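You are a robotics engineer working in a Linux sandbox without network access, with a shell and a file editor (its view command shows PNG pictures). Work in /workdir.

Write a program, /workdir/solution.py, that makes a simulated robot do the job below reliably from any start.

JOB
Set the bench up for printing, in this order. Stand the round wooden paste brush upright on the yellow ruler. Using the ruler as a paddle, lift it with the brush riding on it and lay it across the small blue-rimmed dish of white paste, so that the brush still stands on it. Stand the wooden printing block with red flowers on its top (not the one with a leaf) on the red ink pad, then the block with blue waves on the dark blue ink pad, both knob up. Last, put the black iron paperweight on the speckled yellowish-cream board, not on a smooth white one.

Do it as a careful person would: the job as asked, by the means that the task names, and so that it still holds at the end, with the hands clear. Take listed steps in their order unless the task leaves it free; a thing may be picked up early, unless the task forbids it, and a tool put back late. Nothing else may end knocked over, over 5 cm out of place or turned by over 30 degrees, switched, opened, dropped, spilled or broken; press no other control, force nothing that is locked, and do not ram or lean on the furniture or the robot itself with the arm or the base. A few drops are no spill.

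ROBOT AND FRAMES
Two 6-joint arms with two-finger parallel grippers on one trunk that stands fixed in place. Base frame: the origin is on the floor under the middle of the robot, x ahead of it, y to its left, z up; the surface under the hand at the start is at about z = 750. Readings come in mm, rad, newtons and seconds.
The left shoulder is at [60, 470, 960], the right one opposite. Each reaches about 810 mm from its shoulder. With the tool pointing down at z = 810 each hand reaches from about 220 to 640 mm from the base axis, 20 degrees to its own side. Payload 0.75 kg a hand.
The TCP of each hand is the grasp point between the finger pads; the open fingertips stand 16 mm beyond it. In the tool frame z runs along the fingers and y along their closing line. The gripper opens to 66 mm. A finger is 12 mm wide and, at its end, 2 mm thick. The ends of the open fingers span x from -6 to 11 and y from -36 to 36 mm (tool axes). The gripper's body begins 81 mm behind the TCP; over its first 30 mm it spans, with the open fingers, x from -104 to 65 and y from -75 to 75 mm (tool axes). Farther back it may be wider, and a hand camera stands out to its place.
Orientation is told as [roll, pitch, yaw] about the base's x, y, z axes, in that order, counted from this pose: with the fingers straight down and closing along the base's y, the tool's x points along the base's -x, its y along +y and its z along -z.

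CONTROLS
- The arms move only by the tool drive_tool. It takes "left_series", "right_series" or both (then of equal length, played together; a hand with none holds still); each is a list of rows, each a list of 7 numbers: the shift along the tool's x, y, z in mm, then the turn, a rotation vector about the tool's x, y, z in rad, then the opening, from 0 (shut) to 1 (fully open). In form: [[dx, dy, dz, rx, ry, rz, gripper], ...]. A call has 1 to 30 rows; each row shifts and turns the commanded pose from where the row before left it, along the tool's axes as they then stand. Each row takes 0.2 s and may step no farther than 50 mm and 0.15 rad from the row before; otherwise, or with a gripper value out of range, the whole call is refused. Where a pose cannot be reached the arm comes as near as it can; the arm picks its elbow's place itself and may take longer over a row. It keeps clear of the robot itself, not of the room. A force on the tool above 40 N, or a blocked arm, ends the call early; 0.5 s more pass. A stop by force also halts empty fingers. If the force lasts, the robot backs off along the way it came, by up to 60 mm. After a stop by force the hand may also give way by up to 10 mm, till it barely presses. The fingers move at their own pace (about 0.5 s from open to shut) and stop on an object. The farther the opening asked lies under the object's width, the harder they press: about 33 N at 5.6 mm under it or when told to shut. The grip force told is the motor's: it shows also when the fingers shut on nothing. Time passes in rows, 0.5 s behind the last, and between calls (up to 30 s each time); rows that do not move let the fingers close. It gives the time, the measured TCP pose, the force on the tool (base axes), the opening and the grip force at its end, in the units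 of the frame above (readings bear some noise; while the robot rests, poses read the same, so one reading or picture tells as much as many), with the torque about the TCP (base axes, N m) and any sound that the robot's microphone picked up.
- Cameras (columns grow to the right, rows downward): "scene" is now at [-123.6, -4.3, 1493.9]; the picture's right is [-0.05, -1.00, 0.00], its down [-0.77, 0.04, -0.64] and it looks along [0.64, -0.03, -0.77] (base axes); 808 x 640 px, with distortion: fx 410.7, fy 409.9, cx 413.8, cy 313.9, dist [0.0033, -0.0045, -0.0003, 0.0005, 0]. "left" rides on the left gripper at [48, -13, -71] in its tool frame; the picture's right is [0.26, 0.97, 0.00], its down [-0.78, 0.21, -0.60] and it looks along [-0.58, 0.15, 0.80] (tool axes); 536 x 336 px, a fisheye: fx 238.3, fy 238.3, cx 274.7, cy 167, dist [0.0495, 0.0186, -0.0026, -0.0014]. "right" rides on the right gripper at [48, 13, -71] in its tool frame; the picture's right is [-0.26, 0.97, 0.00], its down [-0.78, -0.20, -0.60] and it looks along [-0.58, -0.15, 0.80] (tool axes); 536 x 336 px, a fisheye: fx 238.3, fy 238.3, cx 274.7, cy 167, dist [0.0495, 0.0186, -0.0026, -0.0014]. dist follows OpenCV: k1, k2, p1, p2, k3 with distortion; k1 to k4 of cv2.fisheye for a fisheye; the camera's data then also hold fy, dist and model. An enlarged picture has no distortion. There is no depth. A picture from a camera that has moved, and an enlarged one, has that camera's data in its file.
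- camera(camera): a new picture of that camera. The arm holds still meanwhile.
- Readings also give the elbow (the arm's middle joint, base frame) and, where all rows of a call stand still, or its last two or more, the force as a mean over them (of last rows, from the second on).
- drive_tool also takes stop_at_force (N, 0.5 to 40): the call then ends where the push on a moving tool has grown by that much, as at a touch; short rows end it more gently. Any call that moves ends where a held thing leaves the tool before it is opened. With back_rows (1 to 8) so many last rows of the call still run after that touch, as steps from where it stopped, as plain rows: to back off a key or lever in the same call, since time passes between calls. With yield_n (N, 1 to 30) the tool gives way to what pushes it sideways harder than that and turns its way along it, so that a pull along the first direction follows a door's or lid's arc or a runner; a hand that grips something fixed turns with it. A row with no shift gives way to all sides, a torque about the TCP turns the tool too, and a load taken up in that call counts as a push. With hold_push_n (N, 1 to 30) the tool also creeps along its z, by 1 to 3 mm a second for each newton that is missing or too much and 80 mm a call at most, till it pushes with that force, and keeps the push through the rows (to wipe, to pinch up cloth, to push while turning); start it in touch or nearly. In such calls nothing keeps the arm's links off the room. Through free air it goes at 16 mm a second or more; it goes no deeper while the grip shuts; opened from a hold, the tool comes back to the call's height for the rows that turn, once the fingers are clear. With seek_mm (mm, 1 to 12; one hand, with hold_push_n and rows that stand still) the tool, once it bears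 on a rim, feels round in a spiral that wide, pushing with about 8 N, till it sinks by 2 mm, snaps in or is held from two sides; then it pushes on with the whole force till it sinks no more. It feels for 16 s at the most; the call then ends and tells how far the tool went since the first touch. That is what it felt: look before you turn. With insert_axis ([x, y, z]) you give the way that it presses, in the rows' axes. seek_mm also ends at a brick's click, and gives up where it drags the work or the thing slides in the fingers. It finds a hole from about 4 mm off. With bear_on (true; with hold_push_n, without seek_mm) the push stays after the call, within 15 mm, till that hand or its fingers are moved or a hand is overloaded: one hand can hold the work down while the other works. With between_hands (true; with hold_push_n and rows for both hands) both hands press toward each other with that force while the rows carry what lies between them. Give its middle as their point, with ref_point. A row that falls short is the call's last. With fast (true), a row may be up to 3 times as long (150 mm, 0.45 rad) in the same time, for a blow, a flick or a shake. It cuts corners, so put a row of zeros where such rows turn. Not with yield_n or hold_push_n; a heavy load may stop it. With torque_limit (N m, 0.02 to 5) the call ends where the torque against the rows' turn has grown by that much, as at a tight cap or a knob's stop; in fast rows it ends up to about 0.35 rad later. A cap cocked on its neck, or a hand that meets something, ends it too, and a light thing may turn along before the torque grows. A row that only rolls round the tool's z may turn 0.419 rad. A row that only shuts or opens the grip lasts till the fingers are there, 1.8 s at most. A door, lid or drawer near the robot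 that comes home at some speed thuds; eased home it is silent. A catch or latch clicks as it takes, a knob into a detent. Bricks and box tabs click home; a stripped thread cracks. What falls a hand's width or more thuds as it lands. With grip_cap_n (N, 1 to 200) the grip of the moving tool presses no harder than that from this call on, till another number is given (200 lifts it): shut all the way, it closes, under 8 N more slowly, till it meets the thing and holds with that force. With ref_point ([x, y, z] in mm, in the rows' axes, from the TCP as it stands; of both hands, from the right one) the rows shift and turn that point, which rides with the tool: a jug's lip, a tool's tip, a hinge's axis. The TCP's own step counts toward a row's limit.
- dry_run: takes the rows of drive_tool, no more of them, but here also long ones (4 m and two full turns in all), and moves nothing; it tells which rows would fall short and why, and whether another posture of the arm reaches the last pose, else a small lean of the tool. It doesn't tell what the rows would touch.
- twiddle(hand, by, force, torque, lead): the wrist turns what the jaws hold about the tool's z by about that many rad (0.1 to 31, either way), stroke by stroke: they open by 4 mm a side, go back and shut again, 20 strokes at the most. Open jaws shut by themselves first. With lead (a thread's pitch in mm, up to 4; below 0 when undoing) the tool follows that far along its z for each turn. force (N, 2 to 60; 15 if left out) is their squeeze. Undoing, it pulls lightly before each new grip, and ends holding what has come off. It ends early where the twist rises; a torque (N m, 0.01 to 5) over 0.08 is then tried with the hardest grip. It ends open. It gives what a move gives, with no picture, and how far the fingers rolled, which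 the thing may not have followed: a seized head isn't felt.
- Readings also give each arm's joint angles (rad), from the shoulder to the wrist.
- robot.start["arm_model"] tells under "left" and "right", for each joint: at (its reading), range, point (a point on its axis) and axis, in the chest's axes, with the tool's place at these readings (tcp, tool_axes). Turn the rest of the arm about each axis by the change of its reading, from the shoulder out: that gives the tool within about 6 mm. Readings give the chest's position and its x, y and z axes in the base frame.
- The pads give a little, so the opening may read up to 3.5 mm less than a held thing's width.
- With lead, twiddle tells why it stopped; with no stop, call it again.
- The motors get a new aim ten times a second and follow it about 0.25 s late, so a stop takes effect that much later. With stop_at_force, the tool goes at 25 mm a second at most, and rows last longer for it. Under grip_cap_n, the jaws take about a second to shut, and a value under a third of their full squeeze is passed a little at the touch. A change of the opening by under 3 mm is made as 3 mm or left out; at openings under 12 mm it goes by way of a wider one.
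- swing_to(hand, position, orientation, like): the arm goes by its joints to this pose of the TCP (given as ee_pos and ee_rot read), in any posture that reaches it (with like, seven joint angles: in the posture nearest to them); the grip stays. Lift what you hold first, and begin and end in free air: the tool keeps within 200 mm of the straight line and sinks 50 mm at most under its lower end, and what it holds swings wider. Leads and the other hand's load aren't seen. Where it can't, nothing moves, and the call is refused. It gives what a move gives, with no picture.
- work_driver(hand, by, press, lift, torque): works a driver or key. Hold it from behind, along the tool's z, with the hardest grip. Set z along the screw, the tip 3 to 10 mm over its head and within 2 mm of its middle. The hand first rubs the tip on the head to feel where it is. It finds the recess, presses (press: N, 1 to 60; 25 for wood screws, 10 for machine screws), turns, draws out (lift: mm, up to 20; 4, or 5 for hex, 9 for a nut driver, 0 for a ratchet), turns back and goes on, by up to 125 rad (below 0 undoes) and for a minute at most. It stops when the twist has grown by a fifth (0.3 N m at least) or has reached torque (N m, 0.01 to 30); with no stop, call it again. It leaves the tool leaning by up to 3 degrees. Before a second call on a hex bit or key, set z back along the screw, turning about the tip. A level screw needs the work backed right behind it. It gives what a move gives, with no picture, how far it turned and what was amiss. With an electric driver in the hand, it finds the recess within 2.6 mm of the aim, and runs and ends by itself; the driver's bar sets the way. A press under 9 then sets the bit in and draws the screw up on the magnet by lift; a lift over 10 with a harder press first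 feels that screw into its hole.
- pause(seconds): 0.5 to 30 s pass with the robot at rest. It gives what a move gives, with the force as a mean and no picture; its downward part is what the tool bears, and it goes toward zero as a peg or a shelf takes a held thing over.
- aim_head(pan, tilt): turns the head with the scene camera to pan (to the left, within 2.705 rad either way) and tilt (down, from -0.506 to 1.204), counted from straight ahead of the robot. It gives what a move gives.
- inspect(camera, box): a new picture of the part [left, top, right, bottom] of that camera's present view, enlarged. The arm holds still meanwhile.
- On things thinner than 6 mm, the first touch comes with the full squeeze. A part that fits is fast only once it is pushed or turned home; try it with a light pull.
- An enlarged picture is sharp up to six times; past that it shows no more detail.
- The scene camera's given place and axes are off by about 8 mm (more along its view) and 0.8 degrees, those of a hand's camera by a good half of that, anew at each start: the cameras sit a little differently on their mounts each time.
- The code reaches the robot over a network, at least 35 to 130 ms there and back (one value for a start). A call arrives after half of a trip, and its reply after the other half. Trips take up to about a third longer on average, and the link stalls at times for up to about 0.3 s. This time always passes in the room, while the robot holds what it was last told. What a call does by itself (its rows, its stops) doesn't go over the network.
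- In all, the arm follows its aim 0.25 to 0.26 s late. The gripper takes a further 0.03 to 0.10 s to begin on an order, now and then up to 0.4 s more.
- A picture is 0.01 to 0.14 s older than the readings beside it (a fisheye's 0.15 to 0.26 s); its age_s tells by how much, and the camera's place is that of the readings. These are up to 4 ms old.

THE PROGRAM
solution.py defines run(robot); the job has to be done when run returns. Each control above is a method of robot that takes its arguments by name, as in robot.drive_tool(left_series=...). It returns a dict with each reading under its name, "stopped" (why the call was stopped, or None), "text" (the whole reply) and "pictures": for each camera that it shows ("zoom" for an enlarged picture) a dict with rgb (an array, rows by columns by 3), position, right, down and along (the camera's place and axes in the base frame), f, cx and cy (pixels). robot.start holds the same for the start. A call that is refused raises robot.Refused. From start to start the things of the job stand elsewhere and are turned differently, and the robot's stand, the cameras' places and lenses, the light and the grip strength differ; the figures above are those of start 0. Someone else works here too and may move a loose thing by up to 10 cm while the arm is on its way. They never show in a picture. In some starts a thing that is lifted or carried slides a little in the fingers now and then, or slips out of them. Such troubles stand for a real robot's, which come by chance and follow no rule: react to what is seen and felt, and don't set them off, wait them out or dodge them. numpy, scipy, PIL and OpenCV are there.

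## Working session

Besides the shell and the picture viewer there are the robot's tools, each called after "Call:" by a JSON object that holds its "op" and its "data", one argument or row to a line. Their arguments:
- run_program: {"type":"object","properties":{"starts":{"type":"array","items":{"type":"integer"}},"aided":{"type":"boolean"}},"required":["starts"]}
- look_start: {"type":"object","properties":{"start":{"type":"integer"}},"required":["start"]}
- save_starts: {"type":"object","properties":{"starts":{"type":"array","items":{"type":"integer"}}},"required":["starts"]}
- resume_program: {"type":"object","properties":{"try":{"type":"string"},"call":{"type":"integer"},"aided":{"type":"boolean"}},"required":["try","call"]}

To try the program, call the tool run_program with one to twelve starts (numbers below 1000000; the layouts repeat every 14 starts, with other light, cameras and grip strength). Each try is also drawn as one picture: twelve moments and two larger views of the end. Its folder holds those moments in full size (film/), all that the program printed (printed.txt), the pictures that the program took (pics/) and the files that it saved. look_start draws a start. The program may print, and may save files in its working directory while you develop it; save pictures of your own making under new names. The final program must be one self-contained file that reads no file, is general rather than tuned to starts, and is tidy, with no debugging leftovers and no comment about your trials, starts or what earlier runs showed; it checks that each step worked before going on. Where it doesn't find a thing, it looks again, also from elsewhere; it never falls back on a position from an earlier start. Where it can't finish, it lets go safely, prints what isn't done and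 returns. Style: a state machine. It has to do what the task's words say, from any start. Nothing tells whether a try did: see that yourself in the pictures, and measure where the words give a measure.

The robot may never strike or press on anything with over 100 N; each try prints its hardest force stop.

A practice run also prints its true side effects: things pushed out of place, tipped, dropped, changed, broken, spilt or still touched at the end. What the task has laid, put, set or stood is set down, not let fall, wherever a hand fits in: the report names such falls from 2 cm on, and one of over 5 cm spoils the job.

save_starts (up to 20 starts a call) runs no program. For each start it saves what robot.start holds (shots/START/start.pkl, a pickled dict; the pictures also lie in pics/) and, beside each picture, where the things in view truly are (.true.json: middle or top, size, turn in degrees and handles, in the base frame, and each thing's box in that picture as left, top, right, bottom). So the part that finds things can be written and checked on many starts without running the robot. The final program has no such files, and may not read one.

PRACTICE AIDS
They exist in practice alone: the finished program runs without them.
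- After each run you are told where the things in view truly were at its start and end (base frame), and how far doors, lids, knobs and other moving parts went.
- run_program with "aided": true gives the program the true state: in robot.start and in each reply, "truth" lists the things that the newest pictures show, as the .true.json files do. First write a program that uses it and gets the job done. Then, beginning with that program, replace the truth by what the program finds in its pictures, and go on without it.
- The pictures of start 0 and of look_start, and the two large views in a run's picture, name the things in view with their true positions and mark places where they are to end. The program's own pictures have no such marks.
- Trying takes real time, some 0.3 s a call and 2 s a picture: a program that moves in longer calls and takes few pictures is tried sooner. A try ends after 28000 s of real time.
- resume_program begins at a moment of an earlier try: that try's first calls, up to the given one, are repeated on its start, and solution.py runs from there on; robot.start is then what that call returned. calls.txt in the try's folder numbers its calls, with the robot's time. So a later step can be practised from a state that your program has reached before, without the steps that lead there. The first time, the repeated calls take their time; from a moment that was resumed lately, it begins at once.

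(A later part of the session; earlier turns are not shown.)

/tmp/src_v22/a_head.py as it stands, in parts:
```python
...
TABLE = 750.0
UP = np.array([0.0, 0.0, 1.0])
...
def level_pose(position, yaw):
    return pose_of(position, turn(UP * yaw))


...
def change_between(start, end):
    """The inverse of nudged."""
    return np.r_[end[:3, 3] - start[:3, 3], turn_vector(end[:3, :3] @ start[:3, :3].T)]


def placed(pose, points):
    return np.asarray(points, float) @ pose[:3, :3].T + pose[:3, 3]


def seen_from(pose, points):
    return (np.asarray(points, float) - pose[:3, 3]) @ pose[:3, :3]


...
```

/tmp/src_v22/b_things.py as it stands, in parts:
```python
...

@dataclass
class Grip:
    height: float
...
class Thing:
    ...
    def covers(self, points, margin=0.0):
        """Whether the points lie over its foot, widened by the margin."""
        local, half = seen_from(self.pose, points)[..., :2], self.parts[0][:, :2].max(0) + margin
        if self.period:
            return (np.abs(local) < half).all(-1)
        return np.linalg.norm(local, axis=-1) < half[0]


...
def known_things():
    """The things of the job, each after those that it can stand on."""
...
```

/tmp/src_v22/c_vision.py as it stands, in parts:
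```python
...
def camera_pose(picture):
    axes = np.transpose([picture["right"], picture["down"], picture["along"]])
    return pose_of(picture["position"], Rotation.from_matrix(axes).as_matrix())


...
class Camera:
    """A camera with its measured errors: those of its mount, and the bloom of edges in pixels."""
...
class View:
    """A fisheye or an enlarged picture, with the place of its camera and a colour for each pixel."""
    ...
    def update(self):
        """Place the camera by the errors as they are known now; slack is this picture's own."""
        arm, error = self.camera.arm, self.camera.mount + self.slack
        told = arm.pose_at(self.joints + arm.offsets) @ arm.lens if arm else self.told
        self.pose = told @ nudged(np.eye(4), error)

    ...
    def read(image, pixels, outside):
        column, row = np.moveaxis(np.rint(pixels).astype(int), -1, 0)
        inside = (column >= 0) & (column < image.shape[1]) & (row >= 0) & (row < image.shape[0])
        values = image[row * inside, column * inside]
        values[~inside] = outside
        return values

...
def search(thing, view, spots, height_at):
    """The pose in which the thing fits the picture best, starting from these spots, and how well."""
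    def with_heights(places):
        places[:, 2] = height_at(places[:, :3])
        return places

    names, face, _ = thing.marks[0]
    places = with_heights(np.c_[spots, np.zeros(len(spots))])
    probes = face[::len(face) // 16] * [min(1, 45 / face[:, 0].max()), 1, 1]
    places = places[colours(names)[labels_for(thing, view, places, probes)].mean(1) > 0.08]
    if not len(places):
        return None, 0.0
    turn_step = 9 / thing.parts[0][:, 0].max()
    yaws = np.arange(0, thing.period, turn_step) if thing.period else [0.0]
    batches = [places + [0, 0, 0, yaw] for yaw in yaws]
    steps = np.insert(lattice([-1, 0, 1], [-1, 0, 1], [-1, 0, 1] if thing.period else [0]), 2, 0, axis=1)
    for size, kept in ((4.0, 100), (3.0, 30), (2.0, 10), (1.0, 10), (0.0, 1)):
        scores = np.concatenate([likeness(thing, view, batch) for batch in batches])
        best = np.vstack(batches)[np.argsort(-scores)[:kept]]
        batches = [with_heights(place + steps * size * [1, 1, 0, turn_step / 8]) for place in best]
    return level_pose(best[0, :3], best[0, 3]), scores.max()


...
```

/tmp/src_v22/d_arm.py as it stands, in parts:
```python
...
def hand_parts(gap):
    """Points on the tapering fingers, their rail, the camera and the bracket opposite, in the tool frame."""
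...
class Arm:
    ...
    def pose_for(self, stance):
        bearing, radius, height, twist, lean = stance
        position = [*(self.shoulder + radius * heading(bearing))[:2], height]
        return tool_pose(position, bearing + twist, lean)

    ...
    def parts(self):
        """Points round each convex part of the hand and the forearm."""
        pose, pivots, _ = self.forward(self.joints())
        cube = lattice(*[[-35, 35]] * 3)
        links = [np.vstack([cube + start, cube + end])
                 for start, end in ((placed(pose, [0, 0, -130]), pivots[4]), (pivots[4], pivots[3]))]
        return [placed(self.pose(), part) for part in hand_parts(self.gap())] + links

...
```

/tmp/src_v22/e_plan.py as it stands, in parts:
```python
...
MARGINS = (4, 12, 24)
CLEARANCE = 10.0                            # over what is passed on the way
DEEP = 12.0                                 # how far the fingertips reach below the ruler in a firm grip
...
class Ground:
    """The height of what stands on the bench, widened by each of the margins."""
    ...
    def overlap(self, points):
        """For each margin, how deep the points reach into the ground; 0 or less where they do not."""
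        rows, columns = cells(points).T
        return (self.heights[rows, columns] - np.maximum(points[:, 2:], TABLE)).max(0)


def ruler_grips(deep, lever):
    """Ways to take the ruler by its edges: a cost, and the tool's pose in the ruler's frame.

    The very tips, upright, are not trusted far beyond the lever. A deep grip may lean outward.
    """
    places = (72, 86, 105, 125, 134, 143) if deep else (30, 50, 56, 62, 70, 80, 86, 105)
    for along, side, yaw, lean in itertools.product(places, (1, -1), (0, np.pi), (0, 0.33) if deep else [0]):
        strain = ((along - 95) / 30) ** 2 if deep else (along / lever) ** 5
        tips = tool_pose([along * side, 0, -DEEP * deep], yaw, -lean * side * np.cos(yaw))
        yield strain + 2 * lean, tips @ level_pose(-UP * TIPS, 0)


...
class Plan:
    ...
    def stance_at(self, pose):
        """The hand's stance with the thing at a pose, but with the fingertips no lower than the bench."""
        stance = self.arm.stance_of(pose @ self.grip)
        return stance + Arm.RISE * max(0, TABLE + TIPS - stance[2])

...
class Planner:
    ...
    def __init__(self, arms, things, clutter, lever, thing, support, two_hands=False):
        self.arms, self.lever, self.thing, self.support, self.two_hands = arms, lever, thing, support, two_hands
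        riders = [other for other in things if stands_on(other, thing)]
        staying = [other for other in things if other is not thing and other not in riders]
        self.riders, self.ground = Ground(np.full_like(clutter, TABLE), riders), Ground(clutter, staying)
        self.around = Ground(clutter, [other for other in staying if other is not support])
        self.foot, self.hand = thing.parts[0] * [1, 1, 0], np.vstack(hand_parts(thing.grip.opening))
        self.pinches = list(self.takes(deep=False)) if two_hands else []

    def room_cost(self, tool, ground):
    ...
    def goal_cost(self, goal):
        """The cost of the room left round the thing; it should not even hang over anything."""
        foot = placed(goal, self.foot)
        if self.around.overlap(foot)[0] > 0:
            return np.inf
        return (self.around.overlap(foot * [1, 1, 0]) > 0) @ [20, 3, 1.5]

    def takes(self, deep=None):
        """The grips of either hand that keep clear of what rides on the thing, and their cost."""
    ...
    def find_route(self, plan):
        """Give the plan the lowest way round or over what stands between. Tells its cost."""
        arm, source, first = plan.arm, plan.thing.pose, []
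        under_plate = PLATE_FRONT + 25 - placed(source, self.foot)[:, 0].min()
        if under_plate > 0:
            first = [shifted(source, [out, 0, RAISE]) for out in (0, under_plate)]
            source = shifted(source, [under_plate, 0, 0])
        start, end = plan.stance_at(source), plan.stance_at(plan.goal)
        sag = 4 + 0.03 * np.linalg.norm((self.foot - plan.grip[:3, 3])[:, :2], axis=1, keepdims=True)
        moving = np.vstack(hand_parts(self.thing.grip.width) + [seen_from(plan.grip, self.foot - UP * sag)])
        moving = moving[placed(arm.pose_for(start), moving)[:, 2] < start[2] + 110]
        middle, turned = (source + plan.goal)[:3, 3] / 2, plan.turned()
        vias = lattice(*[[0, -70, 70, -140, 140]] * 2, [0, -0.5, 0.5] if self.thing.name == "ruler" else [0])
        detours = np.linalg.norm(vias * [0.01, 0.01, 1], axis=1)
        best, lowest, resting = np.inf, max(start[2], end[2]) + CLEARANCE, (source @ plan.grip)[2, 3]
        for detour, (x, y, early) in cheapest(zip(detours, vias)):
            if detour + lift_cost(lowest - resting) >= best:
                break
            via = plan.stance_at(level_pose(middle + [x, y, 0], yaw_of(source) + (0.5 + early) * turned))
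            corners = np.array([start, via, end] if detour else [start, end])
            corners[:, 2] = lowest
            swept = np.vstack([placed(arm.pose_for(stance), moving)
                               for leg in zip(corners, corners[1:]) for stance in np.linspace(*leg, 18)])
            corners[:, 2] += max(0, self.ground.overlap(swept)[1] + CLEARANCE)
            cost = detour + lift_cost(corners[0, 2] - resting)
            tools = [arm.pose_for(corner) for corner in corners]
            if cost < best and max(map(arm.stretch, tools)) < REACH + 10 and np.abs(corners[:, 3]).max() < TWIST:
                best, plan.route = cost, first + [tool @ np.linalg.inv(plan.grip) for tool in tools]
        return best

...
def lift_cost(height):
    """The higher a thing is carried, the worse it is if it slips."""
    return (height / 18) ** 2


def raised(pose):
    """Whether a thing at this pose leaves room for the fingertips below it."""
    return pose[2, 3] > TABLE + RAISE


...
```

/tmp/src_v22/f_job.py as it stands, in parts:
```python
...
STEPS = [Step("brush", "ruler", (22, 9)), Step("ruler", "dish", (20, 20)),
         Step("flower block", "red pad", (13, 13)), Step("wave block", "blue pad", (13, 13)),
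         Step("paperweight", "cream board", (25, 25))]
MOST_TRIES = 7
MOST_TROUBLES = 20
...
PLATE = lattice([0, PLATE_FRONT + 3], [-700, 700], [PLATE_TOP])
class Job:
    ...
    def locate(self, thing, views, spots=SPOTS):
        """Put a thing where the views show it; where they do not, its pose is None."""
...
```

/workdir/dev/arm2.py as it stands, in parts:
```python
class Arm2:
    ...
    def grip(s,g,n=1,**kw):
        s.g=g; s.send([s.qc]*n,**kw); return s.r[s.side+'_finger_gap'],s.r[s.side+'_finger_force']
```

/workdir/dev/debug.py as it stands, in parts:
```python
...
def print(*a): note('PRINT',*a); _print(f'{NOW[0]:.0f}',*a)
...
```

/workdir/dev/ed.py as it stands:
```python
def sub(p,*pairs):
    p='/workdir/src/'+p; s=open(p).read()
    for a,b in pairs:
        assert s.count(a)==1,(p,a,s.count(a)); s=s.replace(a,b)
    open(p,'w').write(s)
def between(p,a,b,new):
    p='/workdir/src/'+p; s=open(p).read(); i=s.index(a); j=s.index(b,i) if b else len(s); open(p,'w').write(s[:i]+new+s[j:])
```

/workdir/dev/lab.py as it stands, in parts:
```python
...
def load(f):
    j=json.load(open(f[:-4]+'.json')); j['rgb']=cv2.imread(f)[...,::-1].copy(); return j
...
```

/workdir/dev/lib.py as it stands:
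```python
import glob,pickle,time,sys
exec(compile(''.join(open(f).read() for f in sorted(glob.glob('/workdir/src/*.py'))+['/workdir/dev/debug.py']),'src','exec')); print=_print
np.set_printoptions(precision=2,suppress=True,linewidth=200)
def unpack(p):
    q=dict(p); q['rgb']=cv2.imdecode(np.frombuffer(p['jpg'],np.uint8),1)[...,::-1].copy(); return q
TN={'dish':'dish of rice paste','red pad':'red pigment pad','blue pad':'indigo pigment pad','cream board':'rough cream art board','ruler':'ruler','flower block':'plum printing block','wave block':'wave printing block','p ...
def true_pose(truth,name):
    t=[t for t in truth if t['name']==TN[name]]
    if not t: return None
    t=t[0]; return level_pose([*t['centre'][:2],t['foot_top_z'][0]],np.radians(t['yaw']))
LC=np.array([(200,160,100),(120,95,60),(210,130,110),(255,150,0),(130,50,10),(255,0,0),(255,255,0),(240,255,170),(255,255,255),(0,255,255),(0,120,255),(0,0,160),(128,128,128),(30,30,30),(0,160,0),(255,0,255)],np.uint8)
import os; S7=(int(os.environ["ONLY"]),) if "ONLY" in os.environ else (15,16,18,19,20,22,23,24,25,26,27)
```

View /workdir/runs/022_start152/film.png

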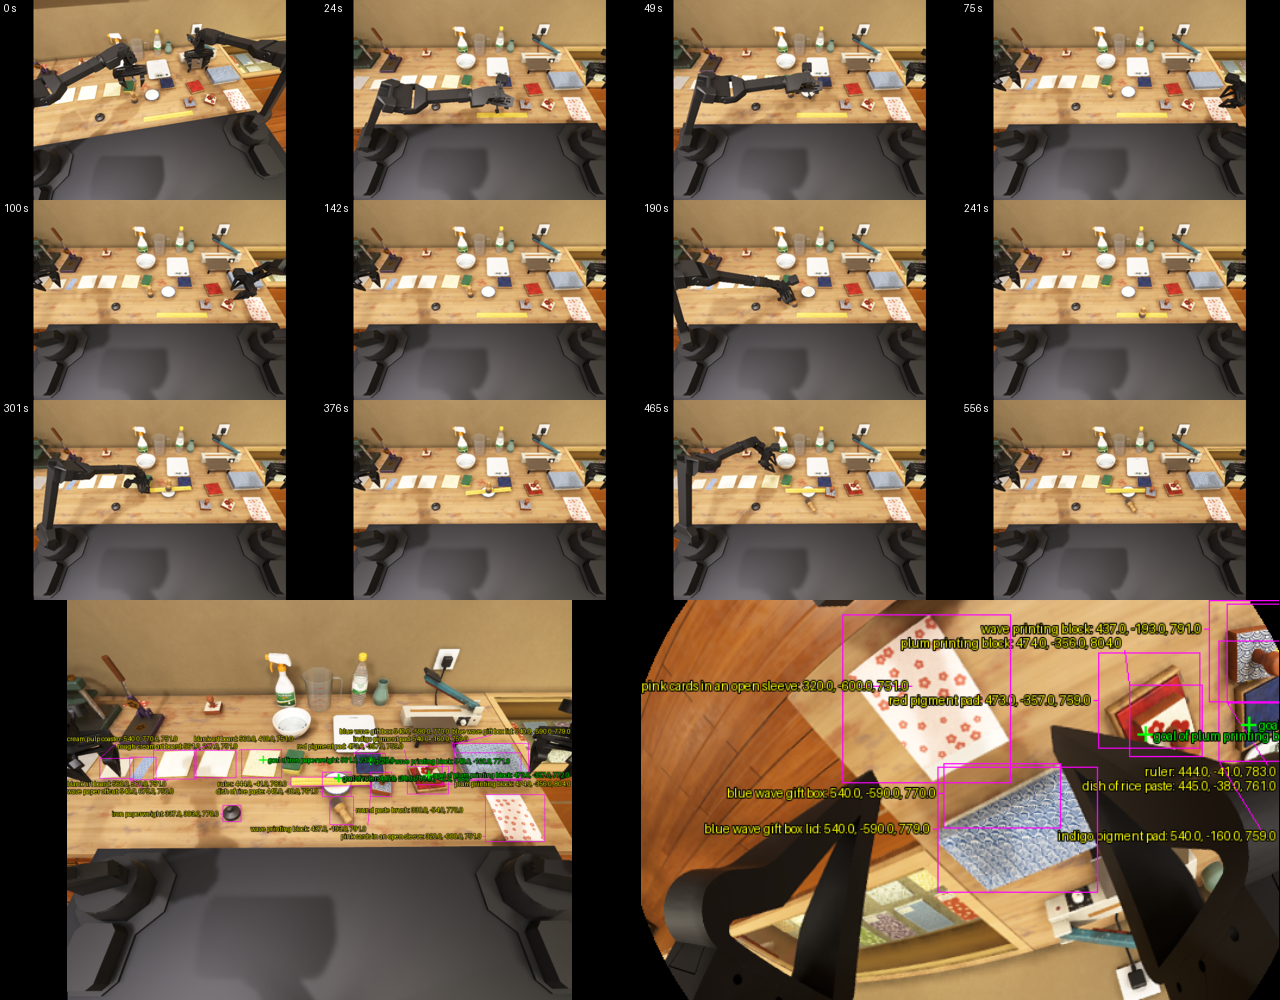

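```bash
cd /workdir; cat dev/off.py; cat dev/par.sh; cat dev/ed.py; grep -h "locate ruler" runs/02[12]_*/log.txt runs/017_*/log.txt | python -c "
import sys,re,numpy as np
E=np.array([[float(x) for x in re.search(r'\[(.*)\]',l).group(1).split()] for l in sys.stdin]); d=np.hypot(E[:,0],E[:,1]); print(len(d),np.percentile(d,[50,90,95,99,100]).round(1))"
for d in runs/02[12]_* runs/017_*; do grep "locate ruler" $d/log.txt | awk -v d=$d '$1>130' | python -c "
import sys,re,numpy as np
for l in sys.stdin:
    e=[float(x) for x in re.search(r'\[(.*)\]',l).group(1).split()]
    if np.hypot(e[0],e[1])>6: print('$d',l.strip())"; done
```

```text
from lib import *
class Fake:
    class Refused(Exception): pass
    def dry_run(s,**k): return {'text':'ok'}
def job_for(s):
    log=pickle.load(open(f'/workdir/runs/007_start{s}/log.pkl','rb')); r=Fake(); r.start=dict(log['start'],pictures=log['pics'])
    J=Job(r); cal=pickle.load(open('/workdir/dev/cal007.pkl','rb'))[s]; R=camera_pose(log['tiles'][0])[:3,:3]; J.head.mount[:]=np.r_[cal[:3]@R,cal[3:]@R]
    J.tiles=[View(J.head,unpack(t)) for t in log['tiles']]
    for a in J.arms: a.stance=a.rest; a.aim=a.joints_for(a.rest,a.zero); a.joints=lambda a=a:a.aim
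    for v in J.tiles:
        v.hide(lattice([0, PLATE_FRONT + 3], [-700, 700], [PLATE_TOP]))
        for a in J.arms:
            for p in a.parts(): v.hide(p)
    TRUTH.update({t['name']:t for t in log['truth']})
    return J,log
def draw(J,clutter,plan=None):
    H=Ground(clutter,J.found()).heights[...,0]; im=cv2.applyColorMap(np.clip((H-TABLE)*2.5,0,255).astype(np.uint8),cv2.COLORMAP_VIRIDIS); im=cv2.resize(im,None,fx=2,fy=2,interpolation=0)
    if plan:
        for a,b in zip(plan.route,plan.route[1:]):
            for st in np.linspace(a,b,5):
                P=plan.arm.pose_for(st); cv2.polylines(im,[cv2.convexHull(cells(placed(P@np.linalg.inv(plan.grip),plan.thing.parts[0]))[:,::-1]*2)],True,(255,255,255)); cv2.circle(im,tuple((cells(P[:3,3])[::-1]*2).tolist()),2,(0,0,255),-1)
    return np.ascontiguousarray(im[::-1,::-1][:,60:-60])
if __name__=='__main__':
  ims=[]
  for s in S7:
    J,log=job_for(s); LOG.clear()
    for t in J.things.values():
        if 'find' in sys.argv: J.locate(t,J.tiles)
        else: t.pose=true_pose(log['truth'],t.name)
    if 'find' in sys.argv: print(s,[l.split('locate')[1].split('[')[0][-10:] for l in LOG],max(np.abs(error_of(t)).max() for t in J.found()),len(J.found())); continue
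    J.clutter=clutter=clutter_in(J.tiles,J.found()); t0=time.time(); out=[]
    for _ in range(8):
        st=next((st for st in STEPS if not J.holds(st)),None)
        if st is None: break
        plan=J.plan_step(J.things[st.thing],J.things[st.support])
        if plan is None: out.append('NONE'); break
        out.append(f'c{plan.cost:.0f} '+describe(plan)); plan=plan.heir or plan; t=plan.thing
        M=plan.goal@np.linalg.inv(t.pose)
        for o in [o for o in J.found() if o is t or stands_on(o,t)]: o.pose=M@o.pose
    print(s,s%14,round(time.time()-t0),' | '.join(o for o in out if 'ruler' in o or 'NONE' in o or 'all' in sys.argv))
#!/bin/bash
# offline planner on all saved starts, in parallel
cd /workdir/dev; for s in 15 16 18 19 20 22 23 24 25 26 27; do (OMP_NUM_THREADS=1 ONLY=$s python off.py "$@" > /tmp/off_$s.txt 2>&1 &) ; done; sleep 5; while pgrep -f off.py >/dev/null; do sleep 2; done; cat /tmp/off_*.txt | sed 's/lean0.00 //g'
def sub(p,*pairs):
    p='/workdir/src/'+p; s=open(p).read()
    for a,b in pairs:
        assert s.count(a)==1,(p,a,s.count(a)); s=s.replace(a,b)
    open(p,'w').write(s)
def between(p,a,b,new):
    p='/workdir/src/'+p; s=open(p).read(); i=s.index(a); j=s.index(b,i) if b else len(s); open(p,'w').write(s[:i]+new+s[j:])
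225 [ 4.1 12.3 14.5 18.  25.9]
runs/021_start137 220.1     locate ruler 0.86 0.76 60 14 [ -5.3 -10.7   0. ]
runs/021_start137 330.3     locate ruler 0.79 0.74 59 8 [-6.7  1.7  0. ]
runs/021_start137 384.1     locate ruler 0.79 0.74 59 8 [-6.7  1.7  0. ]
runs/021_start137 443.6     locate ruler 0.79 0.74 59 8 [-6.7  1.7  0. ]
runs/021_start137 501.6     locate ruler 0.79 0.74 59 8 [-6.7  1.7  0. ]
runs/021_start141 216.0     locate ruler 0.86 0.78 60 14 [-4.6 -8.   0. ]
runs/021_start141 324.7     locate ruler 0.83 0.78 60 8 [-6.   3.9  0. ]
runs/021_start141 375.3     locate ruler 0.83 0.78 60 8 [-6.   3.9  0. ]
runs/021_start141 433.8     locate ruler 0.84 0.78 60 8 [-6.  4.  0.]
runs/021_start141 471.5     locate ruler 0.83 0.78 60 8 [-6.  4.  0.]
runs/021_start141 523.6     locate ruler 0.84 0.78 60 8 [-6.  4.  0.]
runs/021_start142 301.8     locate ruler 0.86 0.79 60 17 [-0.7 -6.4  0. ]
runs/022_start152 327.5     locate ruler 0.89 0.71 57 10 [  1.8 -12.9   0. ]
runs/022_start152 401.0     locate ruler 0.89 0.71 57 10 [  1.8 -12.7   0. ]
runs/022_start152 442.3     locate ruler 0.89 0.28 66 11 [ 9.2  1.9 22. ]
runs/022_start152 555.7     locate ruler 0.89 0.47 59 16 [ 9.8 24.  22. ]
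runs/017_start101 447.8     locate ruler 0.85 0.77 58 14 [ -3.3 -12.1   0. ]
runs/017_start101 498.6     locate ruler 0.85 0.76 58 14 [ -3.3 -12.1   0. ]
runs/017_start113 244.9     locate ruler 1.0 1.0 78 0 [-5.1  3.7  0. ]
runs/017_start113 317.3     locate ruler 0.92 0.9 71 4 [-5.1  3.7  0. ]
runs/017_start113 413.2     locate ruler 0.86 0.78 63 6 [-5.8  4.3  0. ]
runs/017_start113 463.0     locate ruler 0.86 0.78 63 6 [-5.7  4.3  0. ]
runs/017_start113 515.9     locate ruler 0.86 0.78 63 6 [-5.8  4.3  0. ]
runs/017_start113 569.0     locate ruler 0.86 0.78 63 6 [-5.8  4.3  0. ]
runs/017_start116 334.1     locate ruler 0.85 0.78 59 17 [-0.8 -8.3  0. ]
runs/017_start118 212.6     locate ruler 0.91 0.88 70 3 [5.7 2.  0. ]
runs/017_start118 354.4     locate ruler 0.88 0.83 66 6 [5.9 2.6 0. ]
runs/017_start118 410.2     locate ruler 0.88 0.83 66 6 [5.9 2.6 0. ]
runs/017_start118 467.7     locate ruler 0.88 0.83 66 6 [5.8 2.6 0. ]
runs/017_start118 529.0     locate ruler 0.88 0.83 66 6 [5.9 2.5 0. ]
```

```bash
cd /workdir; cat dev/lib.py; cat runs/021_start137/pics/$(ls runs/021_start137/pics | grep zoom.json | head -1); echo; grep -n "inspect" runs/021_start137/calls.txt | head -5; ls runs | tail -45 | tr '\n' ' '
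```

```text
import glob,pickle,time,sys
exec(compile(''.join(open(f).read() for f in sorted(glob.glob('/workdir/src/*.py'))+['/workdir/dev/debug.py']),'src','exec')); print=_print
np.set_printoptions(precision=2,suppress=True,linewidth=200)
def unpack(p):
    q=dict(p); q['rgb']=cv2.imdecode(np.frombuffer(p['jpg'],np.uint8),1)[...,::-1].copy(); return q
TN={'dish':'dish of rice paste','red pad':'red pigment pad','blue pad':'indigo pigment pad','cream board':'rough cream art board','ruler':'ruler','flower block':'plum printing block','wave block':'wave printing block','paperweight':'iron paperweight','brush':'round paste brush'}
def true_pose(truth,name):
    t=[t for t in truth if t['name']==TN[name]]
    if not t: return None
    t=t[0]; return level_pose([*t['centre'][:2],t['foot_top_z'][0]],np.radians(t['yaw']))
LC=np.array([(200,160,100),(120,95,60),(210,130,110),(255,150,0),(130,50,10),(255,0,0),(255,255,0),(240,255,170),(255,255,255),(0,255,255),(0,120,255),(0,0,160),(128,128,128),(30,30,30),(0,160,0),(255,0,255)],np.uint8)
import os; S7=(int(os.environ["ONLY"]),) if "ONLY" in os.environ else (15,16,18,19,20,22,23,24,25,26,27)
{"position": [-128.1, -0.0, 1488.0], "right": [-0.0005, -1.0, 0.0], "down": [-0.8127, 0.0004, -0.5827], "along": [0.5827, -0.0003, -0.8127], "f": 1155.2, "cx": -145.5, "cy": 364.3, "age_s": 0.086}
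5:5 5.5 s inspect
6:6 5.7 s inspect
7:7 5.9 s inspect
74:74 120.5 s inspect
75:75 120.8 s inspect
014_start102 014_start103 014_start104 014_start105 014_start106 014_start107 014_start108 014_start109 014_start110 014_start111 015_start101 015_start105 016_start101 017_start101 017_start113 017_start114 017_start116 017_start117 017_start118 017_start120 017_start121 017_start125 018_start126 018_start129 018_start133 018_start134 018_start136 018_start137 018_start138 019_start137 020_start137 021_start137 021_start140 021_start141 021_start142 021_start144 021_start145 021_start148 021_start150 022_start143 022_start146 022_start147 022_start149 022_start152 022_start153 
```

```bash
cd /workdir/dev; cat > t19.py <<'E'
# survey tiles with truth, from aided runs -> /tmp/surveys.pkl
from lib import *
import json
out=[]
for d in sorted(glob.glob('/workdir/runs/017_*')+glob.glob('/workdir/runs/02[12]_*')):
    try: R=pickle.load(open(d+'/rec.pkl','rb'))
    except Exception as e: continue
    calls=[l.split() for l in open(d+'/calls.txt') if l[0].isdigit()]
    sv=[float(l.split()[0]) for l in open(d+'/log.txt') if 'state survey' in l]
    for r in R:
        if r['tag']!='approach': continue
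        t=max(s for s in sv if s<r['t']); n=[int(c[0]) for c in calls if c[3]=='inspect' and float(c[1])>=t-0.05][:3]
        h=list(r['heads'].values())[0]
        out.append(dict(run=d[14:],t=t,files=[f'{d}/pics/{k:03d}_zoom' for k in n],pose=h['pose'],bloom=h['bloom'],truth=r['truth'],poses=r['poses']))
pickle.dump(out,open('/tmp/surveys.pkl','wb')); print(len(out), sum(os.path.exists(o['files'][0]+'.png') for o in out))
E
python t19.py
cat > t20.py <<'E'
from lib import *
import json
S=[o for o in pickle.load(open('/tmp/surveys.pkl','rb')) if all(os.path.exists(f+'.png') for f in o['files'])]
def views(o):
    V=[]
    for f in o['files']:
        p=json.load(open(f+'.json')); p['rgb']=cv2.imread(f+'.png')[...,::-1].copy(); cam=Camera('scene'); cam.bloom[:]=o['bloom']
        cam.mount[:]=change_between(np.eye(4),np.linalg.inv(camera_pose(p))@o['pose']); V.append(View(cam,p,[PLATE]))
    return V
class J0(Job):
    def __init__(s): s.things={t.name:t for t in known_things()}; s.load={}
if __name__=='__main__':
  k=int(sys.argv[1]); E=[]; T=0
  for o in S[k::2]:
    V=views(o); J=J0(); TRUTH.clear(); TRUTH.update(o['truth']); LOG.clear()
    J.things['dish'].pose=o['poses'].get('dish'); r=J.things['ruler']; t0=time.time(); J.locate(r,V); T+=time.time()-t0
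    if r.pose is None: print(o['run'],o['t'],'NONE'); continue
    e=seen_from(true_pose(list(o['truth'].values()),'ruler'),r.position); E.append(e)
    if abs(e[0])>5: print(o['run'],o['t'],e.round(1),LOG[-1][10:])
  print(len(E),np.percentile(np.abs(E),[50,90,99,100],axis=0).T.round(1).tolist(),T/len(E))
E
(OMP_NUM_THREADS=1 python t20.py 0 > /tmp/a0.txt &  OMP_NUM_THREADS=1 python t20.py 1 > /tmp/a1.txt; wait); cat /tmp/a0.txt /tmp/a1.txt
```

```text
155 37
017_start116 516.5 [ 5.6 -0.5  0. ]  locate ruler 0.92 0.85 68 1 [-1.   5.5  0. ]
021_start141 216.0 [-7.7  5.4  0. ]  locate ruler 0.88 0.77 63 13 [-4.7 -8.2  0. ]
7 [[3.3, 6.4, 7.6, 7.7], [3.6, 4.8, 5.3, 5.4], [0.0, 0.0, 0.0, 0.0]] 0.5097417831420898
017_start116 574.2 [34.7  0.1  0. ]  locate ruler 0.74 0.45 36 3 [-9.  33.5  0. ]
017_start125 485.8 NONE
6 [[1.9, 18.9, 33.1, 34.7], [1.1, 3.4, 3.6, 3.6], [0.0, 0.0, 0.0, 0.0]] 0.38792097568511963
```

```bash
cd /workdir; ls runs/021_start137/pics | grep png | tr '\n' ' '; echo; grep -E "inspect" runs/021_start137/calls.txt | awk '{printf "%s@%s ",$1,$2}'; echo; grep "state survey" runs/021_start137/log.txt | tr '\n' ' '
```

```text
000_left.png 000_right.png 000_scene.png 005_scene.png 006_zoom.png 007_zoom.png 008_zoom.png 013_left.png 018_left.png 023_left.png 028_left.png 033_left.png 038_left.png 043_left.png 048_left.png 054_right.png 059_right.png 064_right.png 069_right.png 074_right.png 079_right.png 084_right.png 089_right.png 092_zoom.png 093_zoom.png 094_zoom.png 095_zoom.png 097_zoom.png 098_zoom.png 107_left.png 108_zoom.png 109_zoom.png 110_zoom.png 111_zoom.png 112_zoom.png 115_left.png 126_left.png 127_zoom.png 128_zoom.png 129_zoom.png 130_zoom.png 132_left.png 146_left.png 155_zoom.png 156_zoom.png 157_zoom.png 170_right.png 171_zoom.png 172_zoom.png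 173_zoom.png 174_zoom.png 176_left.png 177_right.png 192_zoom.png 194_left.png 195_right.png 197_zoom.png 199_left.png 200_right.png 208_zoom.png 210_left.png 212_zoom.png 214_left.png 218_zoom.png 220_left.png 223_zoom.png 225_left.png 229_zoom.png 231_left.png 233_left.png 234_zoom.png 235_zoom.png 236_zoom.png 237_zoom.png 240_left.png 243_left.png 251_zoom.png 252_zoom.png 253_zoom.png 258_right.png 259_zoom.png 260_zoom.png 261_zoom.png 262_zoom.png 263_zoom.png 265_right.png 278_right.png 279_zoom.png 280_zoom.png 281_zoom.png 282_zoom.png 284_right.png 297_right.png 303_zoom.png 304_zoom.png 305_zoom.png 316_right.png 317_zoom.png 318_zoom.png 319_zoom.png 320_zoom.png 321_zoom.png 323_right.png 335_right.png 336_zoom.png 337_zoom.png 338_zoom.png 339_zoom.png 341_right.png 355_right.png 362_zoom.png 363_zoom.png 364_zoom.png 369_left.png 370_zoom.png 371_zoom.png 372_zoom.png 373_zoom.png 374_zoom.png 377_left.png 391_left.png 392_zoom.png 393_zoom.png 394_zoom.png 395_zoom.png 397_left.png 411_left.png 417_zoom.png 418_zoom.png 419_zoom.png 
5@5.5 6@5.7 7@5.9 74@120.5 75@120.8 76@121.0 77@139.7 78@139.9 79@140.1 87@173.6 88@173.8 89@174.1 90@174.3 91@174.5 104@192.0 105@192.2 106@192.4 107@192.6 129@220.2 130@220.4 131@220.6 143@251.7 144@251.9 145@252.2 146@252.3 163@268.5 168@271.1 178@285.8 182@289.0 187@299.1 192@303.7 198@308.5 203@311.2 204@311.4 205@311.6 206@311.9 218@330.4 219@330.6 220@330.8 226@341.8 227@342.0 228@342.3 229@342.5 230@342.7 245@362.2 246@362.4 247@362.7 248@362.9 268@384.2 269@384.4 270@384.6 281@400.1 282@400.3 283@400.6 284@400.8 285@401.1 299@418.0 300@418.2 301@418.4 302@418.6 324@443.7 325@443.9 326@444.2 332@456.0 333@456.2 334@456.6 335@456.8 336@457.0 353@476.9 354@477.1 355@477.4 356@477.6 377@501.7 378@501.9 379@502.1 
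   5.2 state survey  120.5 state survey  220.1 state survey  330.3 state survey  384.1 state survey  443.6 state survey  501.6 state survey 
```

```bash
cd /workdir/dev; python - <<'E'
s=open('t19.py').read()
s=s.replace("n=[int(c[0]) for c in calls if c[3]=='inspect' and float(c[1])>=t-0.05][:3]","Z=sorted(glob.glob(d+'/pics/*_zoom.png')); I=[c for c in calls if c[3]=='inspect']; assert len(Z)==len(I),d; n=[z[:-4] for z,c in zip(Z,I) if float(c[1])>=t-0.05][:3]").replace("[f'{d}/pics/{k:03d}_zoom' for k in n]","n")
open('t19.py','w').write(s)
E
python t19.py; (OMP_NUM_THREADS=1 python t20.py 0 > /tmp/a0.txt &  OMP_NUM_THREADS=1 python t20.py 1 > /tmp/a1.txt; wait); cat /tmp/a0.txt /tmp/a1.txt
```

```text
155 155
017_start101 447.8 [-12.3   2.4   0. ]  locate ruler 0.85 0.77 58 14 [ -3.3 -12.1   0. ]
017_start116 334.1 [-8.3  0.6  0. ]  locate ruler 0.85 0.78 59 17 [-0.8 -8.3  0. ]
017_start116 461.6 [ 5.6 -0.5  0. ]  locate ruler 0.93 0.86 68 1 [-1.   5.5  0. ]
017_start116 574.2 [ 5.6 -0.5  0. ]  locate ruler 0.93 0.85 68 2 [-1.   5.5  0. ]
017_start118 410.2 [6.5 0.4 0. ]  locate ruler 0.88 0.83 66 6 [5.9 2.6 0. ]
021_start137 330.3 [ 6.7 -1.7  0. ]  locate ruler 0.79 0.74 59 8 [-6.7  1.7  0. ]
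021_start137 443.6 [ 6.7 -1.7  0. ]  locate ruler 0.79 0.74 59 8 [-6.7  1.7  0. ]
021_start142 301.8 [ 6.4 -0.7  0. ]  locate ruler 0.86 0.79 60 17 [-0.7 -6.4  0. ]
022_start152 377.2 [-12.9  -0.5   0. ]  locate ruler 0.89 0.71 57 10 [  1.8 -12.7   0. ]
78 [[2.4, 5.6, 12.4, 12.9], [1.7, 4.9, 6.0, 6.1], [0.0, 0.0, 0.0, 0.0]] 0.473064538760063
017_start101 498.6 [-12.3   2.4   0. ]  locate ruler 0.85 0.76 58 14 [ -3.3 -12.1   0. ]
017_start116 438.7 [ 5.6 -0.5  0. ]  locate ruler 0.93 0.86 68 1 [-0.9  5.5  0. ]
017_start116 516.5 [ 5.6 -0.5  0. ]  locate ruler 0.93 0.86 68 1 [-0.9  5.5  0. ]
017_start118 354.4 [6.5 0.4 0. ]  locate ruler 0.88 0.83 66 6 [5.9 2.6 0. ]
017_start118 467.7 [6.5 0.4 0. ]  locate ruler 0.88 0.83 66 6 [5.9 2.6 0. ]
021_start137 220.1 [-10.3   6.    0. ]  locate ruler 0.86 0.76 60 14 [ -5.3 -10.7   0. ]
021_start137 384.1 [ 6.7 -1.7  0. ]  locate ruler 0.79 0.74 59 8 [-6.7  1.7  0. ]
022_start152 401.0 [-12.9  -0.5   0. ]  locate ruler 0.89 0.71 57 10 [  1.8 -12.7   0. ]
77 [[2.2, 5.1, 12.4, 12.9], [1.7, 4.7, 6.0, 6.0], [0.0, 0.0, 0.0, 0.0]] 0.4719972146021855
```

```bash
cd /workdir/dev; cat > tmp.py <<'E'
from ed import *
sub('c_vision.py',("""    turn_step = 9 / thing.parts[0][:, 0].max()
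""","""    length, width, _ = thing.parts[0].max(0)
    turn_step = 9 / length
"""),
("""    for size, kept in ((4.0, 100), (3.0, 30), (2.0, 10), (1.0, 10), (0.0, 1)):
""","""    steps *= [np.sqrt(length / width), 1, 0, turn_step / 8]
    for size, kept in ((4.0, 100), (3.0, 30), (2.0, 10), (1.0, 10), (0.0, 1)):
"""),
("""with_heights(place + steps * size * [1, 1, 0, turn_step / 8]) for place in best]""","""with_heights(place + size * steps @ level_pose(0, place[3]).T) for place in best]"""))
E
python tmp.py; (OMP_NUM_THREADS=1 python t20.py 0 > /tmp/a0.txt &  OMP_NUM_THREADS=1 python t20.py 1 > /tmp/a1.txt; wait); cat /tmp/a0.txt /tmp/a1.txt
```

```text
017_start116 461.6 [ 5.6 -0.5  0. ]  locate ruler 0.93 0.86 68 1 [-1.   5.5  0. ]
017_start116 574.2 [ 5.6 -0.5  0. ]  locate ruler 0.94 0.85 68 2 [-1.   5.5  0. ]
017_start118 410.2 [6.5 0.4 0. ]  locate ruler 0.88 0.83 66 6 [5.9 2.6 0. ]
021_start137 330.3 [ 6.7 -1.7  0. ]  locate ruler 0.79 0.74 59 9 [-6.7  1.7  0. ]
021_start137 443.6 [ 6.7 -1.7  0. ]  locate ruler 0.79 0.74 59 9 [-6.7  1.7  0. ]
78 [[2.2, 4.5, 6.7, 6.7], [1.7, 4.9, 6.0, 6.1], [0.0, 0.0, 0.0, 0.0]] 0.49810266189086133
017_start116 438.7 [ 5.6 -0.5  0. ]  locate ruler 0.93 0.86 68 1 [-0.9  5.5  0. ]
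017_start116 516.5 [ 5.6 -0.5  0. ]  locate ruler 0.93 0.86 68 1 [-0.9  5.5  0. ]
017_start118 354.4 [6.5 0.4 0. ]  locate ruler 0.88 0.83 66 6 [5.9 2.6 0. ]
017_start118 467.7 [6.4 0.4 0. ]  locate ruler 0.88 0.83 66 6 [5.9 2.6 0. ]
021_start137 384.1 [ 6.7 -1.7  0. ]  locate ruler 0.79 0.74 59 8 [-6.7  1.7  0. ]
77 [[1.7, 4.6, 6.5, 6.7], [1.7, 4.7, 6.0, 6.0], [0.0, 0.0, 0.0, 0.0]] 0.49827982543350813
```

```bash
cd /workdir; grep "locate" runs/021_start137/log.txt | tail -9 | cut -c1-90; cd dev; cat > tmp.py <<'E'
from ed import *
sub('e_plan.py',("""        self.riders, self.ground = Ground(np.full_like(clutter, TABLE), riders), Ground(clutter, staying)
""","""        bare = np.full_like(clutter, TABLE)
        self.riders, self.ground = Ground(bare, riders), Ground(clutter, staying)
        self.balanced = Ground(bare, [other for other in staying if other.name == "ruler" and raised(other.pose)])
"""),
("""        \"\"\"Give the plan the lowest way round or over what stands between. Tells its cost.\"\"\"
""","""        \"\"\"Give the plan the lowest way round or over what stands between. Tells its cost.

        If it can be helped, nothing is carried over the ruler once that balances on the dish.
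        \"\"\"
"""),
("""        moving = np.vstack(hand_parts(self.thing.grip.width) + [seen_from(plan.grip, self.foot - UP * sag)])
""","""        foot = seen_from(plan.grip, self.foot - UP * sag)
        moving = np.vstack(hand_parts(self.thing.grip.width) + [foot])
"""),
("""            swept = np.vstack([placed(arm.pose_for(stance), moving)
                               for leg in zip(corners, corners[1:]) for stance in np.linspace(*leg, 18)])
            corners[:, 2] += max(0, self.ground.overlap(swept)[1] + CLEARANCE)
            cost = detour + lift_cost(corners[0, 2] - resting)
""","""            way = [arm.pose_for(stance) for leg in zip(corners, corners[1:]) for stance in np.linspace(*leg, 18)]
            swept = np.vstack([placed(tool, moving) for tool in way])
            corners[:, 2] += max(0, self.ground.overlap(swept)[1] + CLEARANCE)
            over = np.mean([self.balanced.overlap(placed(tool, foot) * [1, 1, 0])[1] > 0 for tool in way])
            cost = detour + lift_cost(corners[0, 2] - resting) + OVER * over
"""),
("""CLEARANCE = 10.0 ""","""OVER = float(__import__("os").environ.get("OVER",15))
CLEARANCE = 10.0 """))
E
python tmp.py
python - <<'E'
s=open('off.py').read()
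s=s.replace("        M=plan.goal@","""        ru=J.ruler
        if t is not ru and raised(ru.pose):
            G=Ground(np.full_like(clutter,TABLE),[ru]); st=[plan.stance_at(p) for p in plan.route]; W=[plan.arm.pose_for(x)@np.linalg.inv(plan.grip) for l in zip(st,st[1:]) for x in np.linspace(*l,30)]
            ov=np.array([G.overlap(placed(w,t.parts[0])*[1,1,0])>0 for w in W]); L=np.linalg.norm(np.diff([w[:3,3] for w in W],axis=0),axis=1)
            out[-1]+=f' L{L.sum():.0f} over{(L@ov[1:,0]):.0f}'
        M=plan.goal@""")
s=s.replace("if 'ruler' in o or 'NONE' in o or 'all' in sys.argv","if 'ruler' in o or 'NONE' in o or 'all' in sys.argv or 'over' in o")
open('off.py','w').write(s)
E
OVER=0 ./par.sh | sed 's/ tw[^ ]* s[^ ]*//g; s/ lean[^ ]*//g'
```

```text
 501.6     locate dish 0.83 0.69 22 1 [-5.5  1.9  0. ]
 501.6     locate red pad 0.76 0.69 25 0 [-4.6  2.3  0. ]
 501.6     locate blue pad 0.7 0.5 27 0 [-5.5  2.3  0. ]
 501.6     locate cream board 0.93 1.0 40 0 [-6.8  2.6  0. ]
 501.6     locate ruler 0.79 0.74 59 8 [-6.7  1.7  0. ]
 501.6     locate flower block 0.93 0.81 29 0 [-3.7  1.7  0. ]
 501.6     locate wave block 0.93 0.75 18 4 [-5.2  2.   0. ]
 501.6     locate paperweight 0.99 0.96 24 0 [-7.4  2.6  0. ]
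 501.6     locate brush 1.0 0.81 26 0 [-4.9  1.8  0. ]
15 1 241 c22 ruler l h61 n3 d148 + ruler r d-56 | c4 flowe r h33 n2 L189 over0 | c5 wave  r h33 n2 L147 over0 | c1 paper l h17 n2 L257 over0
16 2 269 c29 ruler r h20 n4 d-30 STOP[290. -50.] -90 | c22 ruler r h61 n2 d139 + ruler l d-70 | c4 flowe r h33 n2 L169 over0 | c4 wave  r h33 n2 L114 over0 | c1 paper l h17 n2 L173 over0
18 4 287 c21 ruler r h20 n2 d30 STOP[ 310. -150.] 90 | c18 ruler l h46 n3 d110 + ruler r d-62 | c5 flowe r h33 n2 L198 over0 | c6 wave  r h40 n2 L164 over130 | c2 paper l h17 n2 L296 over0
19 5 250 c29 ruler r h20 n2 d30 STOP[ 290. -100.] 90 | c18 ruler r h51 n3 d-148 + ruler l d56 | c4 flowe r h33 n2 L171 over0 | c4 wave  r h33 n2 L128 over0 | c1 paper l h17 n2 L254 over0
20 6 230 c30 ruler r h20 n2 d50 STOP[290. -50.] 90 | c20 ruler r h62 n2 d-148 + ruler l d62 | c4 flowe r h33 n2 L222 over0 | c4 wave  r h33 n2 L153 over0 | c1 paper l h17 n2 L177 over0
22 8 242 c24 ruler l h61 n3 d148 + ruler r d-56 | c4 flowe r h33 n2 L146 over0 | c4 wave  r h33 n2 L120 over0 | c2 paper l h17 n2 L272 over0
23 9 104 c19 ruler r h43 n3 d148 + ruler l d-56 | c4 flowe r h33 n2 L210 over0 | c5 wave  r h33 n2 L150 over0 | c1 paper l h17 n2 L269 over0
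24 10 142 c13 ruler l h47 n3 d-148 + ruler r d56 | c4 flowe r h33 n2 L165 over0 | c4 wave  r h33 n2 L142 over0 | c1 paper l h17 n2 L280 over0
25 11 244 c18 ruler r h45 n3 d-139 + ruler l d70 | c5 flowe r h33 n3 L295 over0 | c4 wave  r h33 n2 L204 over0 | c1 paper l h17 n2 L227 over0
26 12 242 c16 ruler l h41 n3 d110 + ruler r d-62 | c4 flowe r h33 n2 L147 over0 | c6 wave  r h40 n2 L232 over104 | c1 paper l h17 n2 L234 over0
27 13 277 c22 ruler l h39 n4 d-50 STOP[290.   0.] -90 | c12 ruler l h47 n3 d-130 + ruler r d56 | c4 flowe r h33 n2 L281 over0 | c4 wave  r h33 n2 L122 over0 | c2 paper l h17 n3 L299 over0
```

```bash
cd /workdir/dev; OVER=15 ./par.sh | sed 's/ tw[^ ]* s[^ ]*//g; s/ lean[^ ]*//g'
```

```text
15 1 248 c22 ruler l h61 n3 d148 + ruler r d-56 | c4 flowe r h33 n2 L189 over0 | c5 wave  r h33 n2 L147 over0 | c1 paper l h17 n2 L257 over0
16 2 280 c29 ruler r h20 n4 d-30 STOP[290. -50.] -90 | c22 ruler r h61 n2 d139 + ruler l d-70 | c4 flowe r h33 n2 L169 over0 | c4 wave  r h33 n2 L114 over0 | c1 paper l h17 n2 L173 over0
18 4 298 c21 ruler r h20 n2 d30 STOP[ 310. -150.] 90 | c18 ruler l h46 n3 d110 + ruler r d-62 | c5 flowe r h33 n2 L198 over0 | c12 wave  r h40 n3 L406 over104 | c2 paper l h17 n2 L296 over0
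19 5 256 c29 ruler r h20 n2 d30 STOP[ 290. -100.] 90 | c18 ruler r h51 n3 d-148 + ruler l d56 | c4 flowe r h33 n2 L171 over0 | c4 wave  r h33 n2 L128 over0 | c1 paper l h17 n2 L254 over0
20 6 236 c30 ruler r h20 n2 d50 STOP[290. -50.] 90 | c20 ruler r h62 n2 d-148 + ruler l d62 | c4 flowe r h33 n2 L222 over0 | c4 wave  r h33 n2 L153 over0 | c1 paper l h17 n2 L177 over0
22 8 249 c24 ruler l h61 n3 d148 + ruler r d-56 | c4 flowe r h33 n2 L146 over0 | c4 wave  r h33 n2 L120 over0 | c2 paper l h17 n2 L272 over0
23 9 107 c19 ruler r h43 n3 d148 + ruler l d-56 | c4 flowe r h33 n2 L210 over0 | c5 wave  r h33 n2 L150 over0 | c1 paper l h17 n2 L269 over0
24 10 145 c13 ruler l h47 n3 d-148 + ruler r d56 | c4 flowe r h33 n2 L165 over0 | c4 wave  r h33 n2 L142 over0 | c1 paper l h17 n2 L280 over0
25 11 250 c18 ruler r h45 n3 d-139 + ruler l d70 | c5 flowe r h33 n3 L295 over0 | c4 wave  r h33 n2 L204 over0 | c1 paper l h17 n2 L227 over0
26 12 248 c16 ruler l h41 n3 d110 + ruler r d-62 | c4 flowe r h33 n2 L147 over0 | c9 wave  r h40 n3 L247 over51 | c1 paper l h17 n2 L234 over0
27 13 286 c22 ruler l h39 n4 d-50 STOP[290.   0.] -90 | c12 ruler l h47 n3 d-130 + ruler r d56 | c4 flowe r h33 n2 L281 over0 | c4 wave  r h33 n2 L122 over0 | c2 paper l h17 n3 L299 over0
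```

```bash
cd /workdir; cp /tmp/src_v22/e_plan.py src/e_plan.py; cd dev; cat > tmp.py <<'E'
from ed import *
import re
s=open('/workdir/src/f_job.py').read()
i=s.index('@dataclass\nclass Step'); j=s.index('MOST_TRIES = 7')
steps=s[i:j]; open('/workdir/src/f_job.py','w').write(s[:i]+s[j:])
b=open('/workdir/src/b_things.py').read()
open('/workdir/src/b_things.py','w').write(b.rstrip('\n')+'\n\n\n'+steps+'\n')
sub('e_plan.py',("""        self.pinches = list(self.takes(deep=False)) if two_hands else []
""","""        self.lanes = lanes_of(STEPS[2:] if support and support.name == "dish" else [], things)
        self.pinches = list(self.takes(deep=False)) if two_hands else []
"""),
("""        \"\"\"The cost of the room left round the thing; it should not even hang over anything.\"\"\"
""","""        \"\"\"The cost of the room left round the thing; it should not hang over anything or lie in a lane.\"\"\"
"""),
("""        return (self.around.overlap(foot * [1, 1, 0]) > 0) @ [20, 3, 1.5]
""","""        in_lanes = replace(self.thing, pose=goal).covers(self.lanes, 36).sum() if raised(goal) else 0
        return (self.around.overlap(foot * [1, 1, 0]) > 0) @ [20, 3, 1.5] + in_lanes
"""),
("""def ruler_grips(deep""","""def lanes_of(steps, things):
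    \"\"\"Points along the ways on which these steps will carry their things.\"\"\"
    places = {thing.name: thing.position for thing in things}
    return np.reshape([np.linspace(places[step.thing], places[step.support], 15) for step in steps
                       if step.thing in places and step.support in places], (-1, 3))


def ruler_grips(deep"""))
E
python tmp.py; head -12 ../src/c_vision.py | head -4; ./par.sh | sed 's/ tw[^ ]* s[^ ]*//g; s/ lean[^ ]*//g'; grep -h "^18\|^26" /tmp/off_*.txt
```

```text
# -------------------------------------------------------------------- seeing

def camera_pose(picture):
15 1 189 c22 ruler l h61 n3 d148 + ruler r d-56 | c4 flowe r h33 n2 L189 over0 | c5 wave  r h33 n2 L147 over0 | c1 paper l h17 n2 L257 over0
16 2 211 c29 ruler r h20 n4 d-30 STOP[290. -50.] -90 | c22 ruler r h61 n2 d139 + ruler l d-70 | c4 flowe r h33 n2 L169 over0 | c4 wave  r h33 n2 L114 over0 | c1 paper l h17 n2 L173 over0
18 4 208 c22 ruler r h20 n2 d30 STOP[290. -50.] 90 | c12 ruler r h43 n2 d-148 + ruler l d62 | c5 flowe r h33 n2 L198 over0 | c5 wave  r h33 n2 L164 over0 | c2 paper l h17 n2 L296 over0
19 5 197 c29 ruler r h20 n2 d30 STOP[ 290. -100.] 90 | c18 ruler r h51 n3 d-148 + ruler l d56 | c4 flowe r h33 n2 L171 over0 | c4 wave  r h33 n2 L128 over0 | c1 paper l h17 n2 L254 over0
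20 6 181 c30 ruler r h20 n2 d50 STOP[290. -50.] 90 | c20 ruler r h62 n2 d-148 + ruler l d62 | c4 flowe r h33 n2 L222 over0 | c4 wave  r h33 n2 L153 over0 | c1 paper l h17 n2 L177 over0
22 8 189 c24 ruler l h61 n3 d148 + ruler r d-56 | c4 flowe r h33 n2 L146 over0 | c4 wave  r h33 n2 L120 over0 | c2 paper l h17 n2 L272 over0
23 9 85 c19 ruler r h43 n3 d148 + ruler l d-56 | c4 flowe r h33 n2 L210 over0 | c5 wave  r h33 n2 L150 over0 | c1 paper l h17 n2 L269 over0
24 10 115 c13 ruler l h47 n3 d-148 + ruler r d56 | c4 flowe r h33 n2 L165 over0 | c4 wave  r h33 n2 L142 over0 | c1 paper l h17 n2 L280 over0
25 11 191 c18 ruler r h45 n3 d-139 + ruler l d70 | c5 flowe r h33 n3 L295 over0 | c4 wave  r h33 n2 L204 over0 | c1 paper l h17 n2 L227 over0
26 12 195 c20 ruler l h41 n3 d110 + ruler r d-62 | c4 flowe r h33 n2 L147 over0 | c6 wave  r h40 n2 L232 over104 | c1 paper l h17 n2 L234 over0
27 13 208 c30 ruler l h39 n4 d-50 STOP[290.   0.] -90 | c18 ruler l h47 n3 d-139 + ruler r d70 | c4 flowe r h33 n2 L281 over0 | c4 wave  r h33 n2 L122 over0 | c2 paper l h17 n2 L231 over0
18 4 208 c22 ruler r lean0.00 tw0.8,0.5 s454,506 h20 n2 d30 STOP[290. -50.] 90 | c12 ruler r lean0.33 tw0.7,-0.2 s310,374 h43 n2 d-148 + ruler l lean0.00 tw-0.5,-0.5 s513,513 d62 | c5 flowe r lean0.30 tw-0.4,0.2 s311,505 h33 n2 L198 over0 | c5 wave  r lean0.60 tw-0.4,-0.2 s356,504 h33 n2 L164 over0 | c2 paper l lean0.45 tw0.4,-0.0 s306,500 h17 n2 L296 over0
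26 12 195 c20 ruler l lean-0.33 tw2.7,2.3 s466,524 h41 n3 d110 + ruler r lean0.00 tw0.6,0.6 s358,358 d-62 | c4 flowe r lean0.00 tw-0.4,0.3 s288,434 h33 n2 L147 over0 | c6 wave  r lean0.45 tw-0.4,-0.3 s265,492 h40 n2 L232 over104 | c1 paper l lean0.30 tw-0.0,-0.0 s263,492 h17 n2 L234 over0
```

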